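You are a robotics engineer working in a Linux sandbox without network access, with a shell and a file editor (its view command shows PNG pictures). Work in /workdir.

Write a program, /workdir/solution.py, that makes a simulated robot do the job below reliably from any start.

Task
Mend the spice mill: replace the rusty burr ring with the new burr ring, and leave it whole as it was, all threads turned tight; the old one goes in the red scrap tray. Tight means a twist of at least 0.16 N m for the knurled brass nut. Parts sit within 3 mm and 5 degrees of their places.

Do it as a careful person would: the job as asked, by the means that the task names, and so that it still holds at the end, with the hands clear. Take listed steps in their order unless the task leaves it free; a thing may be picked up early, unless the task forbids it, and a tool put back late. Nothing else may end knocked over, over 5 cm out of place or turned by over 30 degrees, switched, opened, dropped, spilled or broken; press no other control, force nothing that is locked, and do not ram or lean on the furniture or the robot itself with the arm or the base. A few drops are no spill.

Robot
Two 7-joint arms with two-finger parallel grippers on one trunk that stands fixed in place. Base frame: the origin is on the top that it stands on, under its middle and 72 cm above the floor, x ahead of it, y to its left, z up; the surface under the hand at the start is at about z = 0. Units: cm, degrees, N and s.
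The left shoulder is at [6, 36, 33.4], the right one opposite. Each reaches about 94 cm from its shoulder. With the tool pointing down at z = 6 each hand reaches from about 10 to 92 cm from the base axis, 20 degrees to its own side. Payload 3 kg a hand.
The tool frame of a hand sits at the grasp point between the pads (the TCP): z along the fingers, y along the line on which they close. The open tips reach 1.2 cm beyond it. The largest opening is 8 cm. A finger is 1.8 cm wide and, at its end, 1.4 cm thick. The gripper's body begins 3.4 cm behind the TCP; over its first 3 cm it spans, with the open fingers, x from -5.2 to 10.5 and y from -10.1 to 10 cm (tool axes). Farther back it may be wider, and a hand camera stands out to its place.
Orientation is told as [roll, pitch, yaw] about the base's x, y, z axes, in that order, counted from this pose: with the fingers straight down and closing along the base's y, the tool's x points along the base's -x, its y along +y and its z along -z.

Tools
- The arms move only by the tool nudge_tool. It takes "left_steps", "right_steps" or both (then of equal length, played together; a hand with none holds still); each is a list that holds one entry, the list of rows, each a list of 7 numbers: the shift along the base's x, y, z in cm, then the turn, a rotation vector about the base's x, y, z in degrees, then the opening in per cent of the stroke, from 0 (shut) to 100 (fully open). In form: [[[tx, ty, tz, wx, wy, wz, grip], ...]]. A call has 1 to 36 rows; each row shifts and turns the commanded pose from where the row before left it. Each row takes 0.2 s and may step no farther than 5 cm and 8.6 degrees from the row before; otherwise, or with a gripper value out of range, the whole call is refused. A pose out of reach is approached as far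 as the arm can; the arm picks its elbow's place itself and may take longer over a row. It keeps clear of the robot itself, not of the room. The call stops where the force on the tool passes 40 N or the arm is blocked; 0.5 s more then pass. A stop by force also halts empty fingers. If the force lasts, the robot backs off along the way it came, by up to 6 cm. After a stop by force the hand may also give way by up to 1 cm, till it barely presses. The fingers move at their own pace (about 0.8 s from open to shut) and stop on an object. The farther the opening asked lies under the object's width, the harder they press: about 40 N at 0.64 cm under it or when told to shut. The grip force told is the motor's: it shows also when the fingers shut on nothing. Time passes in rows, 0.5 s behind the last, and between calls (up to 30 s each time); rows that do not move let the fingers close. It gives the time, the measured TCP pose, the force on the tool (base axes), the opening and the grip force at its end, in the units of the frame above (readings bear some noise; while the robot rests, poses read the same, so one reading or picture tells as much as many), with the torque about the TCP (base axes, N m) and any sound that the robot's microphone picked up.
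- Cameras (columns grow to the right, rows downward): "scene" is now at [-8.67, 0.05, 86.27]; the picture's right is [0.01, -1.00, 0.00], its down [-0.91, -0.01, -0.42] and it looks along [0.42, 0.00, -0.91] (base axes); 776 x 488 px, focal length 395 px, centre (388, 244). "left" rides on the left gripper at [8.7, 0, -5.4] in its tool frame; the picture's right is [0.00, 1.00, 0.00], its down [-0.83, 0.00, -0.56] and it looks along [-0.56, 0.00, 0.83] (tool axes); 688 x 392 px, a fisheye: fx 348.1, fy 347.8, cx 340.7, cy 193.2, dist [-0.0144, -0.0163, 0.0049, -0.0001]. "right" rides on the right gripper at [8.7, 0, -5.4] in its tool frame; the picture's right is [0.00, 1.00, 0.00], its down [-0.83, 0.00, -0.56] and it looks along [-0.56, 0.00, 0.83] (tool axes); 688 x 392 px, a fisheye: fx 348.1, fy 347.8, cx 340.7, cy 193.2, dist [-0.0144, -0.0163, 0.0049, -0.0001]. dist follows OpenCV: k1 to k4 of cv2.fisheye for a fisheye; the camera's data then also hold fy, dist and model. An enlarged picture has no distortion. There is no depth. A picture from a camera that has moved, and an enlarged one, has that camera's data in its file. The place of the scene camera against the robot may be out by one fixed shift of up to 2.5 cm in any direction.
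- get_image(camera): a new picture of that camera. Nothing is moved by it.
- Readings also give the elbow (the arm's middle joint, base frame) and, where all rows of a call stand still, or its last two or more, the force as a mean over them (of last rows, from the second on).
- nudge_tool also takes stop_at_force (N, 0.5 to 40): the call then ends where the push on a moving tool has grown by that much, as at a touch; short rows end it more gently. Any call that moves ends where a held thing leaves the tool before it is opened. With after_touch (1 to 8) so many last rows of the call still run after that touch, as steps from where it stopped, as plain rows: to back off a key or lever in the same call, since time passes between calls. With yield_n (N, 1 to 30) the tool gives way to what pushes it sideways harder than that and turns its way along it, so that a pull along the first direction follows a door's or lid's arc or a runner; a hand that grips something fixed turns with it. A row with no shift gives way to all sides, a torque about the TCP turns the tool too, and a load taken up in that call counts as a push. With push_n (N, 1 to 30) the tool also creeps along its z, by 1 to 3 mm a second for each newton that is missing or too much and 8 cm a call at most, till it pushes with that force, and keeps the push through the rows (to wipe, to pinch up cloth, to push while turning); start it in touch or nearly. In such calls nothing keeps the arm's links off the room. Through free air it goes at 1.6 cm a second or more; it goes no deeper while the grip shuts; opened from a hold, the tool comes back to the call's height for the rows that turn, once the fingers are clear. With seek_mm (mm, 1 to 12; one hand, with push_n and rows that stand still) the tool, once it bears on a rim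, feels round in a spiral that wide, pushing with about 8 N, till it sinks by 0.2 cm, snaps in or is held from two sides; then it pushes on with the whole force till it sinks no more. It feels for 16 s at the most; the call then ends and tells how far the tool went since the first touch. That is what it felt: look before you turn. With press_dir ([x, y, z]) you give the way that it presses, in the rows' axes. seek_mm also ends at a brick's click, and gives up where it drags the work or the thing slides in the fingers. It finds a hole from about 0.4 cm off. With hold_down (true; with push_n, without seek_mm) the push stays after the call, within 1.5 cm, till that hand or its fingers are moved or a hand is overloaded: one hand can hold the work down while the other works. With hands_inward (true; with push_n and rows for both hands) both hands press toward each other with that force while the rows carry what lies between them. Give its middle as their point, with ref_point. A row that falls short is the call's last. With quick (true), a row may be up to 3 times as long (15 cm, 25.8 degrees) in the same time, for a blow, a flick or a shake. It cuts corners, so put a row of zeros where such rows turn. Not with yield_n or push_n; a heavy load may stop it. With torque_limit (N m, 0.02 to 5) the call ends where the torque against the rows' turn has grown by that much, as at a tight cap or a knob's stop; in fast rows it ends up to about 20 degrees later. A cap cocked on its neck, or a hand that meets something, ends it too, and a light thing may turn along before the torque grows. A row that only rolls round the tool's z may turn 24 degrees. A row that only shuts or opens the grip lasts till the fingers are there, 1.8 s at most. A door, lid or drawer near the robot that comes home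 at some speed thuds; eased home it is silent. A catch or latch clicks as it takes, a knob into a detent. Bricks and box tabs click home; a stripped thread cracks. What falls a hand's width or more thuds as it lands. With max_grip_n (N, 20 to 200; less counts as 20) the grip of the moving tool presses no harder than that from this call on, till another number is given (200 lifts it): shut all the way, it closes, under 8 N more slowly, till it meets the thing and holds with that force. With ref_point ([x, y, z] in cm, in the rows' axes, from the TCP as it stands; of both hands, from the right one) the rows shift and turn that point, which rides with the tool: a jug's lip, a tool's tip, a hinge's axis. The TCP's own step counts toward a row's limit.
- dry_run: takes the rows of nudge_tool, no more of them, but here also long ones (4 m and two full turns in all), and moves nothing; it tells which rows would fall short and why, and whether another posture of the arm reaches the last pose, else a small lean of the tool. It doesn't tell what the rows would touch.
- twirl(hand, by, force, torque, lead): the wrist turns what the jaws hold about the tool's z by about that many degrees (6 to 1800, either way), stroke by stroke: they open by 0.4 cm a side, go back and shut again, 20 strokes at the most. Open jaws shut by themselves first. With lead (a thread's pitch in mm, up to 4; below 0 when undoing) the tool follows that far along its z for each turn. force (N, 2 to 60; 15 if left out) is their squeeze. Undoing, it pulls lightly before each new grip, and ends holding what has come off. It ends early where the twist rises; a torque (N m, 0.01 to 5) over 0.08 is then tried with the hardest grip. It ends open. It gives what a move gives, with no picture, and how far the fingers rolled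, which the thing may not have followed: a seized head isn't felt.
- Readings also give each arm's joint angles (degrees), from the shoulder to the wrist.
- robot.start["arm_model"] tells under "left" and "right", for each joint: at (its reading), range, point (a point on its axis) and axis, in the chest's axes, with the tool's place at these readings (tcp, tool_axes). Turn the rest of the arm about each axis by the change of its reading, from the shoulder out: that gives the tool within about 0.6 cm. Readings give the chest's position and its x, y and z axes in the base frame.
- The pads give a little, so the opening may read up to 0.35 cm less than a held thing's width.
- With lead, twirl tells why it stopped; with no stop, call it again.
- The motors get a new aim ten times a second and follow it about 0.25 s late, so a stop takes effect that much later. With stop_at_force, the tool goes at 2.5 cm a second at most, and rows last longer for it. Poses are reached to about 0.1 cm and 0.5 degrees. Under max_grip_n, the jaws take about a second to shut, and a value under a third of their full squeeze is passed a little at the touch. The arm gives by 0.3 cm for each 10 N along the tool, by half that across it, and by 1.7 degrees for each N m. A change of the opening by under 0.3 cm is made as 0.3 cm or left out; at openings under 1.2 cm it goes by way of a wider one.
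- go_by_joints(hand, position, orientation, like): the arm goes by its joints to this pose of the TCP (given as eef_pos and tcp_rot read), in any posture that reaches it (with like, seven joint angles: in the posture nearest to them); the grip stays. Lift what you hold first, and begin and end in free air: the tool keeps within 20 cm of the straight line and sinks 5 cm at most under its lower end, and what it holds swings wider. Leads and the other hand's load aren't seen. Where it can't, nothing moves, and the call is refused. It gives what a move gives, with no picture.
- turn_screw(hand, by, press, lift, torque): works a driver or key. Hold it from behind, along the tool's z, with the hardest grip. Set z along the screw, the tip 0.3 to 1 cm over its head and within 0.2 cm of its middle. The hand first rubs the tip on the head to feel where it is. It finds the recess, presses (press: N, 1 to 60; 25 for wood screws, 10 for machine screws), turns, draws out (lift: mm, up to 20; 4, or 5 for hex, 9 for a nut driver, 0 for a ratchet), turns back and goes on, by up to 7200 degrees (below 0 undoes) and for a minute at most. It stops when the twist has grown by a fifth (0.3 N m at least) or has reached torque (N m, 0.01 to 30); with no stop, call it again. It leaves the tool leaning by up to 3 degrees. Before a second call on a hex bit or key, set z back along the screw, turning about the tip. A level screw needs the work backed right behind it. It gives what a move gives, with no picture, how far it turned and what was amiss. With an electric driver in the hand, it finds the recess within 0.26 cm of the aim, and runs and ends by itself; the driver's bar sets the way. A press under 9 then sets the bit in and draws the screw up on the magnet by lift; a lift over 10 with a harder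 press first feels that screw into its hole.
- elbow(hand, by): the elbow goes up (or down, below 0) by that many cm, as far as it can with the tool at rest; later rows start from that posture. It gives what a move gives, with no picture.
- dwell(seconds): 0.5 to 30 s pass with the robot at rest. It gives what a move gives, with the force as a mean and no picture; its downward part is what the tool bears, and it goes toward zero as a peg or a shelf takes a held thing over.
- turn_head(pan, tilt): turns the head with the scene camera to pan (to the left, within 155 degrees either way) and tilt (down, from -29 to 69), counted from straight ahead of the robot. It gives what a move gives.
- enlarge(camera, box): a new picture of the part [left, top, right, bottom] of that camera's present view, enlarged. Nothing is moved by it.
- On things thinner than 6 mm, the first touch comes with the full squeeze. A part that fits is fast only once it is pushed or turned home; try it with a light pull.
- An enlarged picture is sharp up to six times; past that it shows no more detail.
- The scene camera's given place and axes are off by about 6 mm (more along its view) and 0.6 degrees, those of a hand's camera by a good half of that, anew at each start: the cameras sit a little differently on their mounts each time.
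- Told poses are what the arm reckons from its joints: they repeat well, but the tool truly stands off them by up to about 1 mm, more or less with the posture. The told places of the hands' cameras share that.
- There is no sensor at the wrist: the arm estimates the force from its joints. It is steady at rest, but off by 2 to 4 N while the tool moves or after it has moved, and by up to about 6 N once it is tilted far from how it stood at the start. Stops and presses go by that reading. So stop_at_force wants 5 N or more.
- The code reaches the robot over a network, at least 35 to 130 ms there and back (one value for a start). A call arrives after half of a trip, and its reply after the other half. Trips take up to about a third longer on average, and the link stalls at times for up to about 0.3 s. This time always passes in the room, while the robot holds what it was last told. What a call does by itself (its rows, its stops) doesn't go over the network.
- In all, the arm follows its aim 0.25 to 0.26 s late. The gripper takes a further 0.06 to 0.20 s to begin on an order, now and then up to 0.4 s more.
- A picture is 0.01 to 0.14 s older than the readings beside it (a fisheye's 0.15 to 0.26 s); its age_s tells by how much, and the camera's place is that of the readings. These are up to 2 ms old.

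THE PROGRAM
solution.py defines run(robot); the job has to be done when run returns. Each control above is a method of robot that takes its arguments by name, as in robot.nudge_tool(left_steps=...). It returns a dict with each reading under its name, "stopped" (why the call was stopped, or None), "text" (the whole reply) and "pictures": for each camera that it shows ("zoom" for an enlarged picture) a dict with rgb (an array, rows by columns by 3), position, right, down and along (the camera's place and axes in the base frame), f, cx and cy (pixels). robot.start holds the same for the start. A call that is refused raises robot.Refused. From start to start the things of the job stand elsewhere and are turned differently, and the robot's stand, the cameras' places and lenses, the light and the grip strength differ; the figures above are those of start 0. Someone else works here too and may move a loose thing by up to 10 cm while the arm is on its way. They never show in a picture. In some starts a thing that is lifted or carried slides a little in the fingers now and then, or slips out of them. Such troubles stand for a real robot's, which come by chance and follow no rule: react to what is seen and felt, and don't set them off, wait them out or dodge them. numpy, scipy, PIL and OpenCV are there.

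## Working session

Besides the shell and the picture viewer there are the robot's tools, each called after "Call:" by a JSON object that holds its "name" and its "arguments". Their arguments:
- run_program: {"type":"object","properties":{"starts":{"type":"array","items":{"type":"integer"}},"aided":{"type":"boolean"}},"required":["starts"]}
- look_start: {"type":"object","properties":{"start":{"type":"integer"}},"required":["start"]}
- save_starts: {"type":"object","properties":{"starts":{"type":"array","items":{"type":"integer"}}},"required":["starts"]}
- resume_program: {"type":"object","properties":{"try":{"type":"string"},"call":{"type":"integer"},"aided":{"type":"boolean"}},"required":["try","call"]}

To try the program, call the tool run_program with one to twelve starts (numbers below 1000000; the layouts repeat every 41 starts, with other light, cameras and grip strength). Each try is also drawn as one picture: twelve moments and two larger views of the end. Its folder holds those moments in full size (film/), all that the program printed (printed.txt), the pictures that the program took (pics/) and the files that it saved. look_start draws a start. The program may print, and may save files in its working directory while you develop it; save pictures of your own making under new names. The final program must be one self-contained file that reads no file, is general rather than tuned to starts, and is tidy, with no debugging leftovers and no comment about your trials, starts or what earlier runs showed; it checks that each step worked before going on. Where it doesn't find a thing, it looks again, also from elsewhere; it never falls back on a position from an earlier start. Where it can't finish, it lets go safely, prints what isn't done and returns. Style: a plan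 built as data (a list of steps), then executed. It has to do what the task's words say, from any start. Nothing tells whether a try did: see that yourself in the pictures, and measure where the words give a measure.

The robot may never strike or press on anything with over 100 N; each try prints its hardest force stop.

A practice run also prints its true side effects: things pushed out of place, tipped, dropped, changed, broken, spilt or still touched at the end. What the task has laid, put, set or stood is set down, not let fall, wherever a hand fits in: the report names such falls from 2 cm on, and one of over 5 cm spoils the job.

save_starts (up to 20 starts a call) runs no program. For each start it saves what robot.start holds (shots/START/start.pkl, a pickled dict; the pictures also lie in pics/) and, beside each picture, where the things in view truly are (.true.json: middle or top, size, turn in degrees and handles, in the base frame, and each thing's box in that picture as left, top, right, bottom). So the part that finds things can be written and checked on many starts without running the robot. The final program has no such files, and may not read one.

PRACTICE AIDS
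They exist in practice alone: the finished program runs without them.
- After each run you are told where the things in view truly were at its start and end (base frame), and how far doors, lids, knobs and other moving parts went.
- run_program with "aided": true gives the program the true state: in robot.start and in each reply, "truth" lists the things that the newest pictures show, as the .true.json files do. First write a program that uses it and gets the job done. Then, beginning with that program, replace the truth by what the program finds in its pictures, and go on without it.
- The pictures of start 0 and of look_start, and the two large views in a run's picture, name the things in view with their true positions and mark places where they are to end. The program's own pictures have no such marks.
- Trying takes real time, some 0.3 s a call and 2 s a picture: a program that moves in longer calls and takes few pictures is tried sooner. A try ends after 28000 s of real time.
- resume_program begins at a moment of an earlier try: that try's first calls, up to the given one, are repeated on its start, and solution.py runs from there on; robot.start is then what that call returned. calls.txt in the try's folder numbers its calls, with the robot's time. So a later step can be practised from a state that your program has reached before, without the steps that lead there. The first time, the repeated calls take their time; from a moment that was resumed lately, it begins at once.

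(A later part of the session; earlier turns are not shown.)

```bash
cd /workdir && cat src/p2.py
```

```text
# -------------------------------------------------------------------- vision

class View:
    """A picture with its camera, which sits at `mount` on the tool that carries it."""

    EDGE = 0.035    # the slope of log brightness, per pixel, that counts as a clear edge

    def __init__(self, shot, tool=Pose(np.zeros(3)), mount=None):
        told = Pose(np.array(shot["position"], float),
                    np.column_stack([shot[key] for key in ("right", "down", "along")]))
        self.shot, self.tool, self.mount = shot, tool, mount or tool.inverse() @ told
        self.rgb = np.ascontiguousarray(shot["rgb"], np.uint8)
        self.size = np.array(self.rgb.shape[1::-1])
        self.tone = cv2.GaussianBlur(np.log(self.rgb.astype(np.float32) + 30), (0, 0), 1.0)

    @property
    def eye(self):
        return self.tool.apply(self.mount.place)

    def project(self, points, mount=None):
        x, y, z = np.moveaxis((self.tool @ (mount or self.mount)).local(points), -1, 0)
        scale = 1 / np.maximum(z, 1e-3)
        if self.shot.get("model") == "fisheye":
            radius = np.hypot(x, y) + 1e-9
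            angle = np.minimum(np.arctan2(radius, z), 1.4)
            scale = angle * np.polyval([*self.shot["dist"][::-1], 1], angle ** 2) / radius
        return np.stack([self.shot["cx"] + self.shot["f"] * scale * x,
                         self.shot["cy"] + self.shot.get("fy", self.shot["f"]) * scale * y], -1)

    def shows(self, pixels, border=3):
        return ((pixels >= border) & (pixels < self.size - 1 - border)).all(-1)

    def pixels_per_cm(self, point):
        return self.shot["f"] / np.linalg.norm(point - self.eye)

    def pick(self, picture, pixels):
        """The values of a picture of this view's size at the nearest pixels."""
        column, row = np.moveaxis(np.clip(np.rint(pixels), 0, self.size - 1).astype(int), -1, 0)
        return picture[row, column]

    def outline(self, shape, pose, others=()):
        """The shape's edge points in sight: in its own frame, as pixels, and their normals."""
        eye = self.eye
        points, ways = shape.edges(pose.local(eye))
        world = pose.apply(points)
        pixels = self.project(world)
        along = self.project(world + 0.01 * ways @ pose.axes.T) - pixels
        length = np.linalg.norm(along, axis=1)
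        seen = self.shows(pixels) & (length > 0.002 * self.pixels_per_cm(pose.place))
        for blocker, where in [(shape, pose), *others]:
            seen &= ~blocker.hides(where.local(world), where.local(eye))
        return points[seen], pixels[seen], along[seen, ::-1] * [1, -1] / length[seen, None]

    def edges_near(self, pixels, normals, reach):
        """For each pixel: how far along its normal the likeliest edge lies, and how clear it is."""
        steps = np.arange(-int(reach) - 3, int(reach) + 4)
        profile = 0
        for aside in (-2, 0, 2):
            at = (pixels + aside * normals[:, ::-1] * [1, -1])[:, None] + steps[:, None] * normals[:, None]
            profile = profile + cv2.remap(self.tone, at.astype(np.float32), None, cv2.INTER_LINEAR,
                                          borderMode=cv2.BORDER_REPLICATE) / 3
        slope = np.sqrt(((profile[:, 2:] - profile[:, :-2]) ** 2).mean(2)) / 2
        before, here, after = slope[:, :-2], slope[:, 1:-1], slope[:, 2:]
        clear = np.tanh(here / self.EDGE) ** 2 * (here >= before) * (here > after)
        best = np.arange(len(pixels)), np.argmax(clear * np.exp(-2 * (steps[2:-2] / reach) ** 2), 1)
        bend = np.minimum(before[best] - 2 * here[best] + after[best], -1e-6)
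        offset = steps[2:-2][best[1]] + np.clip((before[best] - after[best]) / (2 * bend), -0.5, 0.5)
        return offset, clear[best]

    def edge_maps(self, slack):
        """For eight directions: how clear an edge lies within `slack` pixels of each pixel."""
        gx, gy = (cv2.Sobel(self.tone, cv2.CV_32F, *order, scale=1 / 8) for order in ((1, 0), (0, 1)))
        xx, xy, yy = (cv2.GaussianBlur(t.mean(2), (0, 0), 1.0) for t in (gx * gx, gx * gy, gy * gy))
        spread = np.ones((2 * int(slack) + 1,) * 2, np.uint8)
        maps = []
        for angle in np.arange(8) * np.pi / 8:
            c, s = np.cos(angle), np.sin(angle)
            across = np.maximum(c * c * xx + 2 * c * s * xy + s * s * yy, 0)
            sharp = np.sqrt(across) - 2 * np.sqrt(np.maximum(xx + yy - across, 0))
            maps.append(cv2.dilate(np.tanh(np.maximum(sharp, 0) / self.EDGE).astype(np.float32), spread))
        return np.stack(maps, -1)


def direction_bins(normals):
    return np.rint(np.arctan2(normals[:, 1], normals[:, 0]) * 8 / np.pi).astype(int) % 8


def match(view, shape, pose, others=()):
    """The share of the shape's edges that the picture bears out."""
    _, pixels, normals = view.outline(shape, pose, others)
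    if len(pixels) < 8:
        return 0.0
    slack = max(1.2, 0.04 * view.pixels_per_cm(pose.place))
    offset, clear = view.edges_near(pixels, normals, 2 * slack)
    return float(np.mean(clear * np.exp(-0.5 * (offset / slack) ** 2)))


def search(view, shape, pose, radius, others=(), rise=0.0, count=3):
    """The likeliest poses of a shape that is shifted level by up to `radius`, upright by `rise`."""
    step = max(0.08, radius / 60)
    maps = view.edge_maps(max(1, 0.6 * step * view.pixels_per_cm(pose.place)))
    points, _, normals = view.outline(shape, pose, others)
    if len(points) < 20:
        return []
    keep = np.linspace(0, len(points) - 1, min(len(points), 120)).astype(int)
    span = np.arange(-radius, radius + step / 2, step)
    shifts = lattice(span, span, np.arange(-rise, rise + step / 2, step))
    score = np.zeros(len(shifts))
    for point, direction in zip(pose.apply(points[keep]), direction_bins(normals[keep])):
        pixels = view.project(point + shifts)
        score += view.pick(maps[..., direction], pixels) * view.shows(pixels)
    score = gaussian_filter(score.reshape(len(span), len(span), -1), 0.7).ravel()
    found = []
    for _ in range(count):
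        shift = shifts[np.argmax(score)]
        found.append(pose.shifted(shift))
        score[np.linalg.norm(shifts - shift, axis=1) < 4 * step] = -1
    return found


def search_yaw(view, shape, pose, span, others=()):
    """The pose, turned about its axis by up to `span`, that suits the straight edges best."""
    poses = [Pose(pose.place, pose.axes @ spin(by)) for by in np.arange(-span, span + 1, 2.0)]
    maps = view.edge_maps(max(1, 0.04 * view.pixels_per_cm(pose.place)))
    scores = []
    for turned in poses:
        _, pixels, normals = view.outline(shape.straight(), turned, others)
        bins = direction_bins(normals)
        scores.append(view.pick(maps, pixels)[np.arange(len(bins)), bins].sum() / (len(bins) + 10))
    return poses[int(np.argmax(np.convolve(scores, [1, 2, 1], "same")))]


def fit(views, shape, pose, doubt, others=(), mount_doubt=(0,) * 6, reach=0.2):
    """Draws a shape onto the edges of the pictures and returns its pose and the camera's mount.

    `doubt` tells how far the given pose may be out in x, y, z and in its turns about them,
    `mount_doubt` the same for the camera; what has no doubt stays as it is.
    """
    doubts = np.array([*doubt, *mount_doubt], float)
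    free = np.flatnonzero(doubts)
    first_mount = views[0].mount
    pivot = pose.apply(UP * (shape.rims[0][1] if shape.rims else 0))

    def unpack(values):
        change = np.zeros(12)
        change[free] = values * doubts[free]
        rotation = turn(change[3:6])
        place = pivot + change[:3] + rotation @ (pose.place - pivot)
        return Pose(place, rotation @ pose.axes), first_mount @ Pose(change[6:9], turn(change[9:]))

    def misses(values):
        moved, mount = unpack(values)
        return np.concatenate([((view.project(moved.apply(points), mount) - goals) * normals).sum(1)
                               for view, points, goals, normals in pairs])

    values = np.zeros(len(free))
    for window in np.geomspace(reach, 0.06, 7):
        moved, mount = unpack(values)
        pairs, weights, widths = [], [], []
        for view in views:
            view.mount = mount
            points, pixels, normals = view.outline(shape, moved, others)
            if len(points) < 20:
                continue
            scale = view.pixels_per_cm(pivot)
            width = max(2.5, window * scale)
            offset, clear = view.edges_near(pixels, normals, width)
            pairs.append((view, points, pixels + offset[:, None] * normals, normals))
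            weights.append(clear * 30 / len(points) / max(0.4, 0.015 * scale) ** 2)
            widths.append(np.full(len(points), 0.4 * width))
        if not pairs:
            break
        weights, widths = np.concatenate(weights), np.concatenate(widths)
        for _ in range(3):
            miss = misses(values)
            slopes = np.column_stack([(misses(values + 0.01 * unit) - miss) / 0.01 for unit in np.eye(len(free))])
            weighted = slopes.T * (weights / (1 + (miss / widths) ** 2) ** 2)
            values = values - np.linalg.solve(weighted @ slopes + np.eye(len(free)), weighted @ miss + values)
    return unpack(values)


def mount_from_fingers(view, gap):
    """Where a hand's camera sits, as told by the fingers in its picture."""
    shape, results = fingers(gap), []
    for seen in search(view, shape, view.tool, 1.2, rise=1.2):
        seen, _ = fit([view], shape, seen, (0.3, 0.3, 0.3, 0, 0, 0), reach=0.12)
        results.append((match(view, shape, seen), seen))
    quality, seen = max(results, key=lambda result: result[0])
    return seen.inverse() @ view.tool @ view.mount if quality > 0.4 else view.mount


def locate(view, shape, guess, radius, others=(), yaw_span=0):
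    """The pose of an upright shape near the guess, and how well the picture bears it out."""
    best = 0.0, guess
    for pose in search(view, shape.round(), guess, radius, others):
        pose, _ = fit([view], shape.round(), pose, (0.3, 0.3, 0.1, 0, 0, 0), others, reach=0.25)
        best = max(best, (match(view, shape.round(), pose, others), pose), key=lambda result: result[0])
    quality, pose = best
    if yaw_span and quality:
        pose = search_yaw(view, shape, pose, yaw_span, others)
        pose, _ = fit([view], shape, pose, (0.2, 0.2, 0.1, 0, 0, 3), others, reach=0.12)
    return pose, quality


# ------------------------------------------------- the table, seen from above

CELL = 0.5
MAP_X, MAP_Y = np.arange(-50, 120, CELL), np.arange(-125, 115, CELL)
MAP = lattice(MAP_X, MAP_Y, [0.0]).reshape(len(MAP_X), len(MAP_Y), 3)
UNSEEN, OTHER, WOOD, GREEN, RED = range(5)
TRAY_HALF, TRAY_HEIGHT, TRAY_FLOOR = np.array([5.5, 6.5]), 2.5, 0.4
LEAFLET_HALF, LEAFLET_HEIGHT = np.array([21.0, 9.65]), 26.5


def colours(view):
    """Sorts the pixels by colour, judged against the table's wood in the same picture."""
    red, green, blue = np.moveaxis(view.tone, -1, 0)
    warmth, redness = red - blue, red - green
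    likely = (warmth > 0.3) & (warmth < 1.1) & (redness > 0.05) & (redness < 0.5 * warmth)
    if likely.mean() < 0.02:
        return np.full(red.shape, OTHER)
    warmth, redness = warmth - np.median(warmth[likely]), redness - np.median(redness[likely])
    return np.select([(warmth > -0.26) & (warmth < 0.35) & (np.abs(redness) < 0.17),
                      (redness < -0.33) & (green > blue - 0.03), redness > 0.65], [WOOD, GREEN, RED], OTHER)


class Overhead:
    """The colours of one picture, laid out on level maps."""

    def __init__(self, view):
        self.view, self.colours, self.levels = view, colours(view), {}

    def at(self, z):
        if z not in self.levels:
            pixels = self.view.project(MAP + UP * z)
            self.levels[z] = np.where(self.view.shows(pixels), self.view.pick(self.colours, pixels), UNSEEN)
        return self.levels[z]


def share(layer, points):
    """For each cell of a map: its mean over the points, counted from that cell."""
    cells = np.rint(points[:, :2] / CELL).astype(int)
    middle = np.abs(cells).max()
    kernel = np.zeros((2 * middle + 1,) * 2, np.float32)
    np.add.at(kernel, tuple((cells + middle).T), 1 / len(cells))
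    return cv2.filter2D(layer.astype(np.float32), -1, kernel, borderType=cv2.BORDER_CONSTANT)


def annulus(inner, outer):
    return np.vstack([circle(radius) for radius in np.linspace(inner, outer, 4)])


def frame(half):
    """Points along a rectangle."""
    run = np.linspace(-1, 1, 15)
    return np.vstack([lattice(run, [-1, 1], [0]), lattice([-1, 1], run, [0])]) * [*half, 0]


def peak(score):
    """The best score of a map and its place."""
    cell = np.unravel_index(np.argmax(score), score.shape)
    return float(score[cell]), MAP[cell]


def bare_table(overheads):
    """The cells in which some picture shows the table's wood."""
    wood = np.any([overhead.at(0) == WOOD for overhead in overheads], 0).astype(np.uint8)
    wood = cv2.morphologyEx(cv2.medianBlur(wood, 3), cv2.MORPH_OPEN, np.ones((5, 5)))
    _, labels, stats, _ = cv2.connectedComponentsWithStats(wood)
    return (wood > 0) & (stats[labels, cv2.CC_STAT_AREA] * CELL ** 2 > 300)


def table_sides(bare):
    """The table's four sides as (outward direction, distance from the origin), nearest first."""
    corners = cv2.boxPoints(cv2.minAreaRect(MAP[bare][:, :2].astype(np.float32)))
    outward = (corners + np.roll(corners, 1, 0)) / 2 - corners.mean(0)
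    outward /= np.linalg.norm(outward, axis=1)[:, None]
    return sorted(((np.array([*way, 0.0]), float(way @ corner)) for way, corner in zip(outward, corners)),
                  key=lambda side: side[1])


def spot_leaflet(overheads, bare, inside):
    """The leaflet stands like a tent: no picture shows wood through it, some show wood at its foot."""
    heights = (1.0, 9.0, 17.0, 25.0)
    solid = [~np.any([overhead.at(z) == WOOD for overhead in overheads], 0) for z in heights]
    length, depth = LEAFLET_HALF
    run = np.linspace(0.7 - length, length - 0.7, 30)
    foot = np.vstack([lattice(run, [-depth - 1.2], [0]), lattice([-length - 1.5, length + 1.5], np.linspace(-depth, 0, 8), [0])])
    best = 0.0, None
    for yaw in np.arange(-180, 1, 3.0):
        score = share(bare, foot @ spin(yaw).T)
        for z, layer in zip(heights, solid):
            face = lattice(run, [0.5 - depth * (1 - z / LEAFLET_HEIGHT)], [0])
            score += share(layer & inside, face @ spin(yaw).T) * (0.7 if z == heights[0] else 0.1)
        value, place = peak(score)
        if value > best[0]:
            best = value, Pose(place, spin(yaw))
    return best[1] if best[0] > 1.5 else None


def spot_tray(overhead, near=None):
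    """How well the picture shows the red tray, and where."""
    layer = overhead.at(TRAY_HEIGHT - 1)
    red = (layer == RED).astype(float) - (layer == WOOD)
    allowed = True if near is None else np.linalg.norm(MAP - near, axis=-1) < 14
    best = 0.0, None
    for yaw in np.arange(-90, 90, 5.0):
        within = np.vstack([frame(TRAY_HALF - 0.6), frame(TRAY_HALF / 2)]) @ spin(yaw).T
        score = share(red, within) - 0.7 * share(red, frame(TRAY_HALF + 1.2) @ spin(yaw).T)
        value, place = peak(score * allowed * (share(layer == RED, within) > 0.15) / 1.7)
        if value > best[0]:
            best = value, Pose(place, spin(yaw))
    return best


def spot_mill(overhead, bare):
    """For each cell: how much it looks like the mill's green foot on the wood."""
    return share(overhead.at(1) == GREEN, annulus(4.2, 5.6)) * share(bare, annulus(7.5, 9))


def spot_ring(overhead, inside):
    """For each cell: how much it looks like a grey hoop with a darker middle, on the wood."""
    view, top = overhead.view, 2.2
    likely = inside & (share(overhead.at(top) == WOOD, annulus(3.0, 4.0)) > 0.5)
    middles, hoop, core = MAP[likely] + UP * top, 0, 0
    for way in circle(1, count=12):
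        inner, rim, outer = (view.pick(view.tone, view.project(middles + r * way)) for r in (0.8, 1.85, 3.0))
        core += np.tanh((rim[:, 2] - inner[:, 2]) / 0.15) / 12
        hoop += np.tanh((outer[:, 0] - outer[:, 2] - rim[:, 0] + rim[:, 2]) / 0.15) / 12
    score = np.zeros(likely.shape)
    score[likely] = np.maximum(core, 0) * np.maximum(hoop, 0)
    return score
```

```bash
cd /workdir && cat src/p3.py src/p4.py
```

```text
# ------------------------------------------------------- the arms in the room

LIFT = 10.0     # a hand comes straight down on its goal from this far above it
HAND = Shape(tubes=[(0, 4.5, -14, -9.5)],
             boxes=[((-1, -4.8, -3.4), (1, 4.8, 1.0)), ((-2, -10.2, -10), (2, 10.2, -3.4)),
                    ((-2, -8.5, -13), (2, 8.5, -11)), ((-5.2, -1.6, -8), (-3.2, 1.6, -4.5)),
                    ((4.5, -0.5, -8.7), (6.5, 0.5, -6.7)), ((7.6, -1.5, -7.8), (10.6, 1.5, -4.7))])
ORIGIN = Pose(np.zeros(3))
TABLE = Shape(boxes=[((-300, -300, -5), (300, 300, 0))]), ORIGIN
WALL = Shape(boxes=[((0, -300, 0), (50, 300, 200))])
ARM_BASE = Shape(tubes=[(0, 6.5, 0, 39)], boxes=[((-15.5, -9.5, 0), (3, 9.5, 2)), ((-15, -7, 0), (0, 7, 14))])
MAST = [(Shape(tubes=[(0, 4.7, 0, 5), (0, 4, 5, 9)],
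               boxes=[((-3, -2.5, 9), (7.2, 2.5, 11)), ((-10, -3.2, 9), (-3, 3.2, 12.5))]), ORIGIN),
        (Shape(tubes=[(0, 2.2, 0, 70), (0, 8, 70, 82)]), Pose(UP * 11, turn([0, -7, 0])))]
TRAY = Shape(boxes=[((*-TRAY_HALF, 0), (*TRAY_HALF, TRAY_HEIGHT))])
LEAFLET = Shape(boxes=[((-LEAFLET_HALF[0] - 1, -depth - 1, 0), (LEAFLET_HALF[0] + 1, depth + 1, top))
                       for depth, top in zip(np.linspace(1, 0.2, 5) * LEAFLET_HALF[1],
                                             np.linspace(0.2, 1, 5) * LEAFLET_HEIGHT)])


def clearance(room, points, radii=0.0):
    """For each set of points: its least distance from the (shape, pose) pairs of the room."""
    return (np.min([shape.distance(pose.local(points)) for shape, pose in room], 0) - radii).min(-1)


def crowding(gap, comfortable, least):
    """A cost that grows as a gap narrows and is endless below its least."""
    return np.where(gap < least, np.inf, 4 * np.clip(1 - gap / comfortable, 0, 1) ** 2)


class Arm:
    """The kinematics of one arm, for many postures at once, and its ways through a room."""

    RADII = np.array([7.0, 7.0, 6.5, 6.5, 7.0, 7.0, 6.5, 6.5, 6.0, 6.0, 6.0, 6.0, 5.5, 5.0])
    INBOARD = 4     # so many of the balls ride next to the arm's own base

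    def __init__(self, start, side):
        model, chest = start["arm_model"][side], np.array(start["chest position"])
        self.told, (self.low, self.high) = np.array(model["at"]), np.transpose(model["range"])
        self.pivots = model["point"] + chest
        self.axes = model["axis"] / np.linalg.norm(model["axis"], axis=1)[:, None]
        self.tcp = Pose(model["tcp"] + chest, np.transpose(model["tool_axes"]))
        self.base = ARM_BASE, Pose(self.pivots[0] * [1, 1, 0])

    def bearing(self, place):
        """The first joint's angle that faces a place."""
        x, y = np.moveaxis(place[..., :2] - self.pivots[0, :2], -1, 0)
        return np.degrees(np.arctan2(y, x)) * self.axes[0, 2]

    def forward(self, joints):
        """The TCP's places and axes, and each joint's pivots and axes."""
        rotation, shift = np.tile(np.eye(3), (len(joints), 1, 1)), np.zeros((len(joints), 3))
        pivots, axes = [], []
        for pivot, axis, angles in zip(self.pivots, self.axes, (joints - self.told).T):
            pivots.append(rotation @ pivot + shift)
            axes.append(rotation @ axis)
            rotation = rotation @ turn(angles[:, None] * axis)
            shift = pivots[-1] - rotation @ pivot
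        return rotation @ self.tcp.place + shift, rotation @ self.tcp.axes, np.stack(pivots, 1), np.stack(axes, 1)

    def tool(self, joints):
        return Pose(*(rows[0] for rows in self.forward(joints[None])[:2]))

    def solve(self, places, axes, joints, rounds=45, centring=0.3):
        """The postures next to the given ones that reach the poses, and the ease with which they do."""
        middle, half = (self.high + self.low) / 2, (self.high - self.low) / 2
        for left in range(rounds, 0, -1):
            tcp, tcp_axes, pivots, hinges = self.forward(joints)
            miss = np.hstack([(places - tcp) / 30, Rotation.from_matrix(axes @ tcp_axes.mT).as_rotvec()])[..., None]
            slopes = np.concatenate([np.cross(hinges, tcp[:, None] - pivots) / 30, hinges], 2).mT
            drift = -centring * (left > 8) * ((joints - middle) / half)[..., None] ** 5
            step = (drift + slopes.mT @ np.linalg.solve(slopes @ slopes.mT + 1e-3 * np.eye(6), miss - slopes @ drift))[..., 0]
            step *= 0.4 / np.maximum(np.abs(step).max(1, keepdims=True), 0.4)
            joints = joints + np.degrees(step)
            joints[:, :6] = np.clip(joints[:, :6], self.low[:6] + 1, self.high[:6] - 1)
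            joints[:, 6] = middle[6] + wrap(joints[:, 6] - middle[6])
        return joints, np.linalg.svd(slopes, compute_uv=False)[:, -1] * (np.abs(miss).max((1, 2)) < 2e-3)

    def balls(self, joints):
        """The middles of the balls that enclose the arm."""
        _, _, pivots, axes = self.forward(joints)
        shoulder, _, upper, elbow, wrist, _, flange = np.moveaxis(pivots, 1, 0)
        _, across_shoulder, _, across_elbow, forearm, across_wrist, roll = np.moveaxis(axes, 1, 0)
        along = forearm * ((elbow - wrist) * forearm).sum(1, keepdims=True)
        head = flange + roll * ((wrist - flange) * roll).sum(1, keepdims=True)
        return np.stack([shoulder + 6 * across_shoulder, shoulder - 6 * across_shoulder,
                         0.6 * shoulder + 0.4 * upper, 0.25 * shoulder + 0.75 * upper,
                         elbow + 4.5 * across_elbow, elbow - 4.5 * across_elbow, wrist + 0.85 * along,
                         wrist + 0.6 * along, wrist + 0.3 * along + 5 * across_wrist,
                         wrist + 0.3 * along - 5 * across_wrist, wrist + 5 * across_wrist,
                         wrist - 5 * across_wrist, head, (head + flange) / 2], 1)

    def obstacle(self, joints):
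        """This arm as something that the other one keeps clear of."""
        drums = [(Shape(tubes=[(0, r, -r, r)]), Pose(middle)) for middle, r in zip(self.balls(joints[None])[0], self.RADII)]
        return [self.base, *drums, (HAND, self.tool(joints))]

    def link_clearance(self, joints, room):
        balls = self.balls(joints)
        return np.minimum(clearance(room, balls, self.RADII),
                          clearance([self.base], balls[:, self.INBOARD:], self.RADII[self.INBOARD:]))

    def landings(self, goals, room, near, bulk):
        """For each goal of the TCP: the cost of coming down on it, and the best posture above it.

        The arm keeps clear of `room` and `near`; the hand, whose points are `bulk`, of `room` only.
        """
        places, axes = np.array([goal.place for goal in goals]), np.array([goal.axes for goal in goals])
        points = places[:, None] + bulk @ axes.mT
        costs = crowding(np.min([clearance([*room, self.base], points + UP * z) for z in (0, LIFT / 2, LIFT)], 0), 4, 0.7)
        postures, free = np.zeros((len(goals), 7)), np.flatnonzero(np.isfinite(costs))
        if not len(free):
            return costs, postures
        seeds = lattice([0], [40], np.linspace(-90, 90, 11), [125], [-90, 0, 90], [55], [-45])
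        which = np.repeat(free, len(seeds))
        joints = np.tile(seeds, (len(free), 1))
        joints[:, 0] = self.bearing(places[which]) - joints[:, 2]
        low = self.solve(places[which], axes[which], joints)
        high = self.solve(places[which] + UP * LIFT, axes[which], low[0], 12, 0)
        total = 0
        for joints, ease in (low, high):
            margin = np.minimum(joints - self.low, self.high - joints).min(1)
            total = total + (crowding(self.link_clearance(joints, room + near), 8, 1.5) + crowding(margin, 35, 7)
                             + crowding(ease, 0.3, 0.08) + (joints[:, 2] / 70) ** 2 + (joints[:, 4] / 150) ** 2) / 2
        best = np.argmin(total.reshape(len(free), -1), 1) + len(seeds) * np.arange(len(free))
        costs[free] += total[best]
        postures[free] = high[0][best]
        return costs, postures

    def passable(self, start, end, room, bulk):
        """Whether the joints may go straight from one posture to the other."""
        joints = np.linspace(start, end, 4 + int(np.abs(end - start).max() / 4))
        places, axes, _, _ = self.forward(joints)
        gap = np.minimum(self.link_clearance(joints, room),
                         clearance([*room, self.base], places[:, None] + bulk @ axes.mT))
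        gone = np.concatenate([[0], np.cumsum(np.linalg.norm(np.diff(places, axis=0), axis=1))])
        needed = np.minimum(4, np.minimum(gap[0] + 0.1 * gone, gap[-1] + 0.1 * (gone[-1] - gone)))
        return bool((gap >= 0.7 * needed - 0.1).all())

    def route(self, start, end, room, bulk):
        """The postures by way of which the arm gets from start to end without touching anything."""
        ends = np.array([start, end] * 3)
        places, axes, _, _ = self.forward(ends)
        lifted, _ = self.solve(places + np.repeat([6, 14, 24], 2)[:, None] * UP, axes, ends, 15, 0)
        bearings = [*self.bearing(places[:2]), (start[0] + end[0]) / 2]
        high = np.vstack([lattice(bearings, [lean], [0], [bend], [0], [90], [start[6], end[6]])
                          for lean, bend in ((-35, 125), (-10, 95), (10, 70))])
        strays = lifted[4:].mean(0) + np.random.default_rng(0).normal(0, 30, (25, 7))
        nodes = np.vstack([start, end, np.clip(np.vstack([lifted, high, strays]), self.low + 8, self.high - 8)])
        lengths = np.linalg.norm((nodes[:, None] - nodes) * [1, 1, 1, 1, 0.5, 0.5, 0.3], axis=2) + 20
        cleared = set()
        while True:
            _, before = dijkstra(lengths, indices=0, return_predecessors=True)
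            if before[1] < 0:
                raise OutOfReach("the arm has no clear way")
            path = [1]
            while path[0]:
                path.insert(0, before[path[0]])
            for a, b in zip(path, path[1:]):
                if (a, b) not in cleared and not self.passable(nodes[a], nodes[b], room, bulk):
                    lengths[a, b] = np.inf
                    break
                cleared.add((a, b))
            else:
                return nodes[path[1:]]

# ---------------------------------------------------------- cameras and hands

STROKE = 8.0    # the jaws' widest opening
TOUCH = 7.0     # the push at which a feeling move ends


class Link:
    """The robot and its latest readings."""

    def __init__(self, robot):
        self.robot, self.readings = robot, dict(robot.start)

    def call(self, control, **arguments):
        arguments = {key: np.asarray(value).tolist() for key, value in arguments.items()}
        try:
            reply = getattr(self.robot, control)(**arguments)
        except self.robot.Refused as refusal:
            raise OutOfReach(f"{control} was refused: {refusal}") from refusal
        self.readings.update(reply)
        return reply


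class Camera:
    """The scene camera, and what the hands' cameras share with it."""

    pose, mount = ORIGIN, None

    def __init__(self, link, name):
        self.link, self.name = link, name
        self.latest = View(link.readings["pictures"][name], self.pose)

    def picture(self):
        self.link.call("dwell", seconds=0.5)
        self.latest = View(self.link.call("get_image", camera=self.name)["pictures"][self.name], self.pose, self.mount)
        return self.latest

    def close_up(self, point, radius):
        """An enlarged picture of what lies within that radius of a point."""
        frame = View(self.latest.shot, self.pose, self.mount)
        half = np.clip(radius * frame.pixels_per_cm(point), 45, frame.size.min() / 2 - 1)
        middle = np.clip(frame.project(point), half, frame.size - half)
        self.link.call("dwell", seconds=0.5)
        reply = self.link.call("enlarge", camera=self.name, box=np.r_[middle - half, middle + half].astype(int))
        return View(reply["pictures"]["zoom"], self.pose, self.mount)

    def blinds(self):
        """The (shape, pose) pairs that always stand in this camera's view."""
        return []


class Hand(Camera):
    """A gripper with its arm, its camera and the part that it holds."""

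    def __init__(self, link, name):
        super().__init__(link, name)
        self.arm, self.mount, self.opening = Arm(link.readings, name), self.latest.mount, self.gap
        self.home = np.array([self.arm.bearing(self.pose.place), -20, 0, 75, 0, 147, 0])
        self.load = self.hold = None    # the part held, and its pose in the tool's frame
        self.hover = None               # the height from which the hand has come down

    def reading(self, name):
        return np.array(self.link.readings[f"{self.name}_{name}"], float)

    @property
    def pose(self):
        return Pose(self.reading("eef_pos"),
                    Rotation.from_euler("xyz", self.reading("tcp_rot"), degrees=True).as_matrix() @ TOOL_DOWN)

    @property
    def joints(self):
        return self.reading("joint angles")

    @property
    def gap(self):
        return float(self.reading("finger_gap"))

    @property
    def held(self):
        """The pose of the load."""
        return self.pose @ self.hold

    def blinds(self):
        return [(fingers(self.gap), self.pose)] + ([(self.load.shape, self.held)] if self.load else [])

    def bulk(self):
        """Points on the hand and its load, in the tool's frame."""
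        return np.vstack([HAND.cloud(), self.hold.apply(self.load.shape.cloud())]) if self.load else HAND.cloud()

    def do(self, control, **arguments):
        """Runs a control and returns why it stopped, if it did."""
        stopped = self.link.call(control, **arguments)["stopped"]
        if self.load and self.gap < self.load.width - 0.6:
            raise self.lose()
        return stopped

    def lose(self):
        part, self.load = self.load, None
        part.pose, part.astray = self.held, True
        return Setback(f"the {part.name} has slipped out of the fingers")

    def rows(self, step, count, **options):
        return self.do("nudge_tool", **{f"{self.name}_steps": [[[*step, 100 * self.opening / STROKE]] * count]}, **options)

    def jaws(self, opening):
        self.opening = min(opening, STROKE)
        self.rows(np.zeros(6), 1)

    def release(self):
        part, self.load = self.load, None
        part.pose = self.held
        self.jaws(part.width + PLAY)

    def move(self, goal, pace=2.0, **options):
        """Takes the TCP straight to the goal, by `pace` cm a row, and returns why it stopped, if it did."""
        here = self.pose
        step = np.r_[goal.place - here.place, Rotation.from_matrix(goal.axes @ here.axes.T).as_rotvec(degrees=True)]
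        count = min(36, 1 + int(max(np.linalg.norm(step[:3]) / pace, np.linalg.norm(step[3:]) / 4)))
        return self.rows(step / count, count, **options)

    def feel(self, goal, pace=0.5):
        """Moves towards the goal and tells whether something was in the way."""
        return bool(self.move(goal, pace, stop_at_force=TOUCH))

    def rise(self):
        """Goes straight back up to the height from which the hand came down."""
        if self.hover is not None:
            if self.move(self.pose.raised(self.hover - self.pose.place[2]), 1.5):
                raise Setback("the hand is held back on its way up")
            self.hover = None

    def swing(self, posture, goal=None):
        """Goes straight to a posture by the joints; `goal` is the TCP's exact pose there."""
        legs = 1 + int(np.abs(posture - self.joints)[:6].max() / 70)
        for left, joints in zip(range(legs, 0, -1), np.linspace(self.joints, posture, legs + 1)[1:]):
            pose = goal if goal and left == 1 else self.arm.tool(joints)
            stopped = self.do("go_by_joints", hand=self.name, position=pose.place, like=joints,
                              orientation=Rotation.from_matrix(pose.axes @ TOOL_DOWN).as_euler("xyz", degrees=True))
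            if stopped:
                raise OutOfReach(f"the {self.name} arm was {stopped}")
```

```bash
cd /workdir && sed -n 1,290p src/p5.py
```

```text
# -------------------------------------------------------------------- the job

PLAY = 1.9          # by this much the jaws open wider than a part
SURE = 0.42         # the share of its edges at which a part counts as seen
PITCH_MM = 1.0      # of the nut's thread
TIGHT = 0.26        # N m; well above the 0.16 asked for, well below what strips the thread
ATTEMPTS = 6


def grips(height, tilts, yaws):
    """Poses of the TCP on a part's axis, in the part's frame."""
    return [Pose(UP * height, tool_axes(yaw, tilt)) for tilt in tilts for yaw in yaws]


@dataclass(eq=False)
class Part:
    name: str
    shape: Shape
    level: float            # the height of its foot in the mill
    entry: float            # how far above that level its close fit begins
    width: float            # between the jaws
    grips: list             # those that suit the work on the mill
    handles: list = None    # more grips, good for carrying only
    period: int = 0         # the turn after which it looks the same; 0 if it is round
    pose: Pose = None       # where it stands, when off the mill
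    astray: bool = False    # it is not where it was last seen


def make_parts():
    around = np.arange(0, 360, 30)
    # The shaft stands too tall for a hand that comes from above, so a ring is taken at a slant,
    # with one of its lugs in the camera's sight.
    ring = dict(shape=RING, level=9.0, entry=1.0, width=4.12, period=180,
                grips=grips(2.5, [45], lattice([90, 270], np.arange(-37.5, 38, 15)).sum(1)),
                handles=grips(2.4, [-28, -14, 0, 22, 45], np.arange(7.5, 360, 15)))
    return [Part("rusty ring", **ring), Part("new ring", **ring),
            Part("hopper", HOPPER, 9.0, 1.0, 5.73, grips(5.3, [0], around)),
            Part("crank", CRANK, 14.8, 1.4, 2.52, grips(1.4, [0], np.arange(-24, 25, 12)), period=360),
            Part("nut", NUT, 16.2, 1.2, 2.62, grips(1.4, [0], around))]


def apart(a, b):
    """The level distance between two poses."""
    return np.hypot(*(a.place - b.place)[:2])


class Job:
    """What is known about the things on the table, and the steps of the work."""

    def __init__(self, robot):
        self.link = Link(robot)
        self.scene = Camera(self.link, "scene")
        self.hands = [Hand(self.link, name) for name in ("left", "right")]
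        self.parts = {part.name: part for part in make_parts()}
        self.stack = [part for name, part in self.parts.items() if name != "new ring"]
        self.worker = self.mill = self.tray = self.leaflet = self.bare = None
        self.walls, self.barred = [], []

    # ---- what stands where

    def mill_shape(self):
        shape = MILL
        for part in self.stack:
            shape = shape.topped(part.shape, part.level) if part.shape is not RING else shape
        return shape

    def where(self, part):
        return self.mill.raised(part.level) if part in self.stack else part.pose

    def holder(self, part):
        return next((hand for hand in self.hands if hand.load is part), None)

    def loose(self):
        """The parts that stand about."""
        return [part for part in self.parts.values()
                if part.pose and not (part in self.stack or part.astray or self.holder(part))]

    def things(self):
        things = {part.name: (part.shape, part.pose) for part in self.loose()}
        things.update(mill=(self.mill_shape().topped(Shape(tubes=[(0, 1.4, 0, 8.3)]), 9), self.mill),
                      tray=(TRAY, self.tray), leaflet=(LEAFLET, self.leaflet))
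        return {name: thing for name, thing in things.items() if thing[1]}

    def other(self, hand):
        return next(other for other in self.hands if other is not hand)

    def fixtures(self, hand):
        return [*MAST, *self.walls, *self.other(hand).arm.obstacle(self.other(hand).home)]

    # ---- ways

    def landings(self, hand, goals, *near):
        """The costs and postures of coming down on the goals; the hand may come close to what `near` names."""
        things = self.things()
        costs, postures = hand.arm.landings(
            goals, self.fixtures(hand) + [thing for name, thing in things.items() if name not in near],
            [TABLE] + [thing for name, thing in things.items() if name in near], hand.bulk())
        for barred_hand, posture in self.barred:
            costs[np.abs(postures - posture).max(1) < 12] += 20 * (barred_hand is hand)
        return costs, postures

    def travel(self, hand, posture, goal=None):
        hand.rise()
        room = [TABLE, *self.fixtures(hand), *self.things().values()]
        *stops, last = hand.arm.route(hand.joints, posture, room, hand.bulk())
        for stop in stops:
            hand.swing(stop)
        hand.swing(last, goal)

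    def go_home(self, hand):
        if np.abs(hand.joints - hand.home).max() > 5:
            self.travel(hand, hand.home)

    def approach(self, hand, goals, *near, extra=0):
        """Takes the hand above the handiest of the goals and returns that one's index."""
        costs, postures = self.landings(hand, goals, *near)
        costs = costs + extra + np.abs(postures - hand.joints).max(1) / 200
        best = int(np.argmin(costs))
        if np.isinf(costs[best]):
            raise OutOfReach(f"the {hand.name} hand cannot get at the {near[0]}")
        self.go_home(self.other(hand))
        try:
            self.travel(hand, postures[best], goals[best].raised(LIFT))
        except OutOfReach:
            self.barred.append((hand, postures[best]))
            raise
        hand.hover = hand.pose.place[2]
        return best

    def pick_costs(self, hand, part, choices, pose=None):
        goals = [(pose or self.where(part)) @ grip for grip in choices]
        return self.landings(hand, goals, "mill" if part in self.stack else part.name)[0]

    def seats(self, part):
        """The poses in which a part fits the mill."""
        return [self.mill @ Pose(UP * part.level, spin(yaw)) for yaw in range(0, 360, part.period or 30)]

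    def seat_costs(self, hand, part):
        """For each of a part's grips: the cost of bringing it to the mill so."""
        if not part.period:
            return np.full(len(part.grips), self.landings(hand, [seat @ part.grips[0] for seat in self.seats(part)], "mill")[0].min())
        return np.min([self.landings(hand, [seat @ grip for grip in part.grips], "mill")[0] for seat in self.seats(part)], 0)

    def tray_places(self):
        return [self.tray @ Pose(UP * TRAY_FLOOR, spin(yaw)) for yaw in range(0, 360, 20)]

    def tray_costs(self, hand, choices):
        """For each grip: the cost of bringing a ring to the tray so."""
        costs = {}
        for grip in choices:
            tilt = round(grip.axes[2, 0], 2)
            if tilt not in costs:
                costs[tilt] = self.landings(hand, [place @ grip for place in self.tray_places()], "tray")[0].min()
        return np.array([costs[round(grip.axes[2, 0], 2)] for grip in choices])

    # ---- looking

    def overview(self):
        """Pictures from above by all three cameras."""
        for hand in self.hands:
            self.go_home(hand)
        return [(camera, Overhead(camera.picture())) for camera in (*self.hands, self.scene)]

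    def confirm(self, shape, leads, yaw_span):
        """The pose of a shape, from close-ups of the places in which the cameras seem to show it."""
        for camera, (score, place) in leads:
            if score > 0.2:
                view = camera.close_up(place + UP * shape.tubes[-1][3] / 2, 12)
                pose, quality = locate(view, shape, Pose(place), 3.5, camera.blinds(), yaw_span)
                if quality > SURE:
                    return pose
        return None

    def survey(self):
        for hand in self.hands:
            hand.jaws(STROKE)
            if self.bare is None:
                hand.swing(hand.home)
                hand.mount = mount_from_fingers(hand.picture(), hand.gap)
        sights = self.overview()
        overheads = [overhead for _, overhead in sights]
        bare = bare_table(overheads)
        self.bare = bare if self.bare is None else bare | self.bare
        if not self.bare.any():
            self.look_elsewhere("the table")
        sides = table_sides(self.bare)
        self.walls = [(WALL, Pose(way * (reach + 8 * (abs(way @ sides[0][0]) < 0.5)),
                                  spin(np.degrees(np.arctan2(way[1], way[0]))))) for way, reach in sides[1:]]
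        inside = np.all([MAP @ way < reach + 1 for way, reach in sides], 0)
        ring = self.parts["new ring"]
        self.leaflet = self.leaflet or spot_leaflet(overheads, self.bare, inside)
        score, tray = max(map(spot_tray, overheads), key=lambda found: found[0])
        self.tray = self.tray or (tray if score > 0.3 else None)
        self.mill = self.mill or self.confirm(
            self.mill_shape(), [(camera, peak(spot_mill(overhead, self.bare))) for camera, overhead in sights], 180)
        ring.pose = ring.pose or self.confirm(
            RING, [(camera, peak(spot_ring(overhead, inside))) for camera, overhead in sights], 90)
        for name, pose in (("leaflet", self.leaflet), ("tray", self.tray), ("mill", self.mill), (ring.name, ring.pose)):
            if not pose:
                self.look_elsewhere(f"the {name}")

    def look_elsewhere(self, missing):
        """Gives all cameras another outlook for the next try."""
        pan, tilt = self.link.readings["head pan, tilt"]
        self.link.call("turn_head", pan=-np.sign(pan) * 10 + pan / 2, tilt=60)
        for hand in self.hands:
            hand.home = hand.home + [-20 * np.sign(hand.home[0]), 8, 0, 0, 0, -8, 0]
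        raise Setback(f"{missing} is not in sight")

    def hunt(self, shape, pose, yaw_span):
        """Looks from high up for something that is no longer where it was."""
        for camera, _ in self.overview():
            view = camera.close_up(pose.place, 18)
            found, quality = locate(view, shape, pose, 15, camera.blinds(), yaw_span)
            if quality > SURE:
                return found
        return None

    def sight(self, hand, shape, pose, yaw_span, name):
        """Finds a thing under the hand; if it has been moved, by looking round and then from high up."""
        middle, size = pose.apply(UP * shape.tubes[-1][3] / 2), shape.tubes[0][1] + 3.5
        found, quality = locate(hand.close_up(middle, size), shape, pose, 3, hand.blinds(), yaw_span)
        if quality < SURE:
            found, quality = locate(hand.picture(), shape, pose, 13, hand.blinds(), yaw_span)
        if quality < SURE:
            found = self.hunt(shape, pose, yaw_span)
        if not found:
            raise Setback(f"the {name} is not in sight")
        return found

    def check_mill(self, hand):
        """Makes sure that the mill still stands where it was measured."""
        seen = self.sight(hand, self.mill_shape(), self.mill, 0, "mill")
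        if apart(seen, self.mill) > 0.3:
            self.mill = seen
            self.measure_mill()
            raise Setback("the mill has been moved")

    def measure_mill(self):
        """Fits the mill and the camera's mount to pictures from all round."""
        hand, shape = self.worker, self.mill_shape()
        goals = [self.mill @ grip for grip in grips(15, [0], range(0, 360, 30))]
        self.approach(hand, goals, "mill")
        self.mill = self.sight(hand, shape, self.mill, 20, "mill")
        goals = [self.mill @ grip for grip in grips(15, [0], range(0, 360, 30))]
        self.approach(hand, goals, "mill")
        place, posture, views = hand.pose.place, hand.joints, []
        room = [*self.fixtures(hand), *self.things().values()]
        for roll in sorted((75, -5, -85, -165), reverse=bool(posture[6] > -45)):
            posture = np.r_[posture[:6], roll]
            goal = Pose(place, tool_axes(hand.arm.tool(posture).yaw))
            if clearance(room, goal.apply(hand.bulk())) > 2:
                self.travel(hand, posture, goal)
                views.append(hand.close_up(self.mill.apply(UP * 11), 8))
        if len(views) < 2:
            raise Setback("the mill cannot be seen from enough sides")
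        for reach in (0.3, 0.1):
            self.mill, hand.mount = fit(views, shape, self.mill, (1, 1, 0, 0, 0, 3), (), (0.2,) * 3 + (0.4,) * 3, reach)
        if np.mean([match(view, shape, self.mill) for view in views]) < SURE:
            raise Setback("the mill does not look as it should")

    def check_hold(self, hand):
        """Measures how the load sits in the fingers."""
        part, held = hand.load, hand.held
        view, others = hand.close_up(hand.pose.place, part.width / 2 + 1.3), hand.blinds()[:1]
        yaw = 8 if part.period else 0
        level, _ = fit([view], part.shape, held, (0.3, 0.3, 0.3, 0, 0, yaw), others, reach=0.3)
        leaning, _ = fit([view], part.shape, level, (0.2, 0.2, 0.2, 5, 5, yaw), others, reach=0.2)
        seen = leaning if (level.inverse() @ leaning).lean > 2.5 else level
        if match(view, part.shape, seen, others) < 0.3:
            raise Setback(f"the {part.name} does not sit in the fingers as it should")
        hand.hold = hand.pose.inverse() @ seen

    # ---- handling

    def pick(self, hand, part, choices, extra=0):
        """Takes a part by the handiest of these grips and lifts it."""
        on_mill = part in self.stack
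        hand.jaws(part.width + PLAY)
        for _ in range(3):
            believed = self.where(part)
            grip = choices[self.approach(hand, [believed @ grip for grip in choices],
                                         "mill" if on_mill else part.name, extra=extra)]
            if on_mill:
                self.check_mill(hand)
                break
            seen = self.sight(hand, part.shape, believed, part.period / 2, part.name)
            turned = wrap(seen.yaw - believed.yaw, part.period or 360)
            part.pose = Pose(seen.place * [1, 1, 0], spin(believed.yaw + turned))
```

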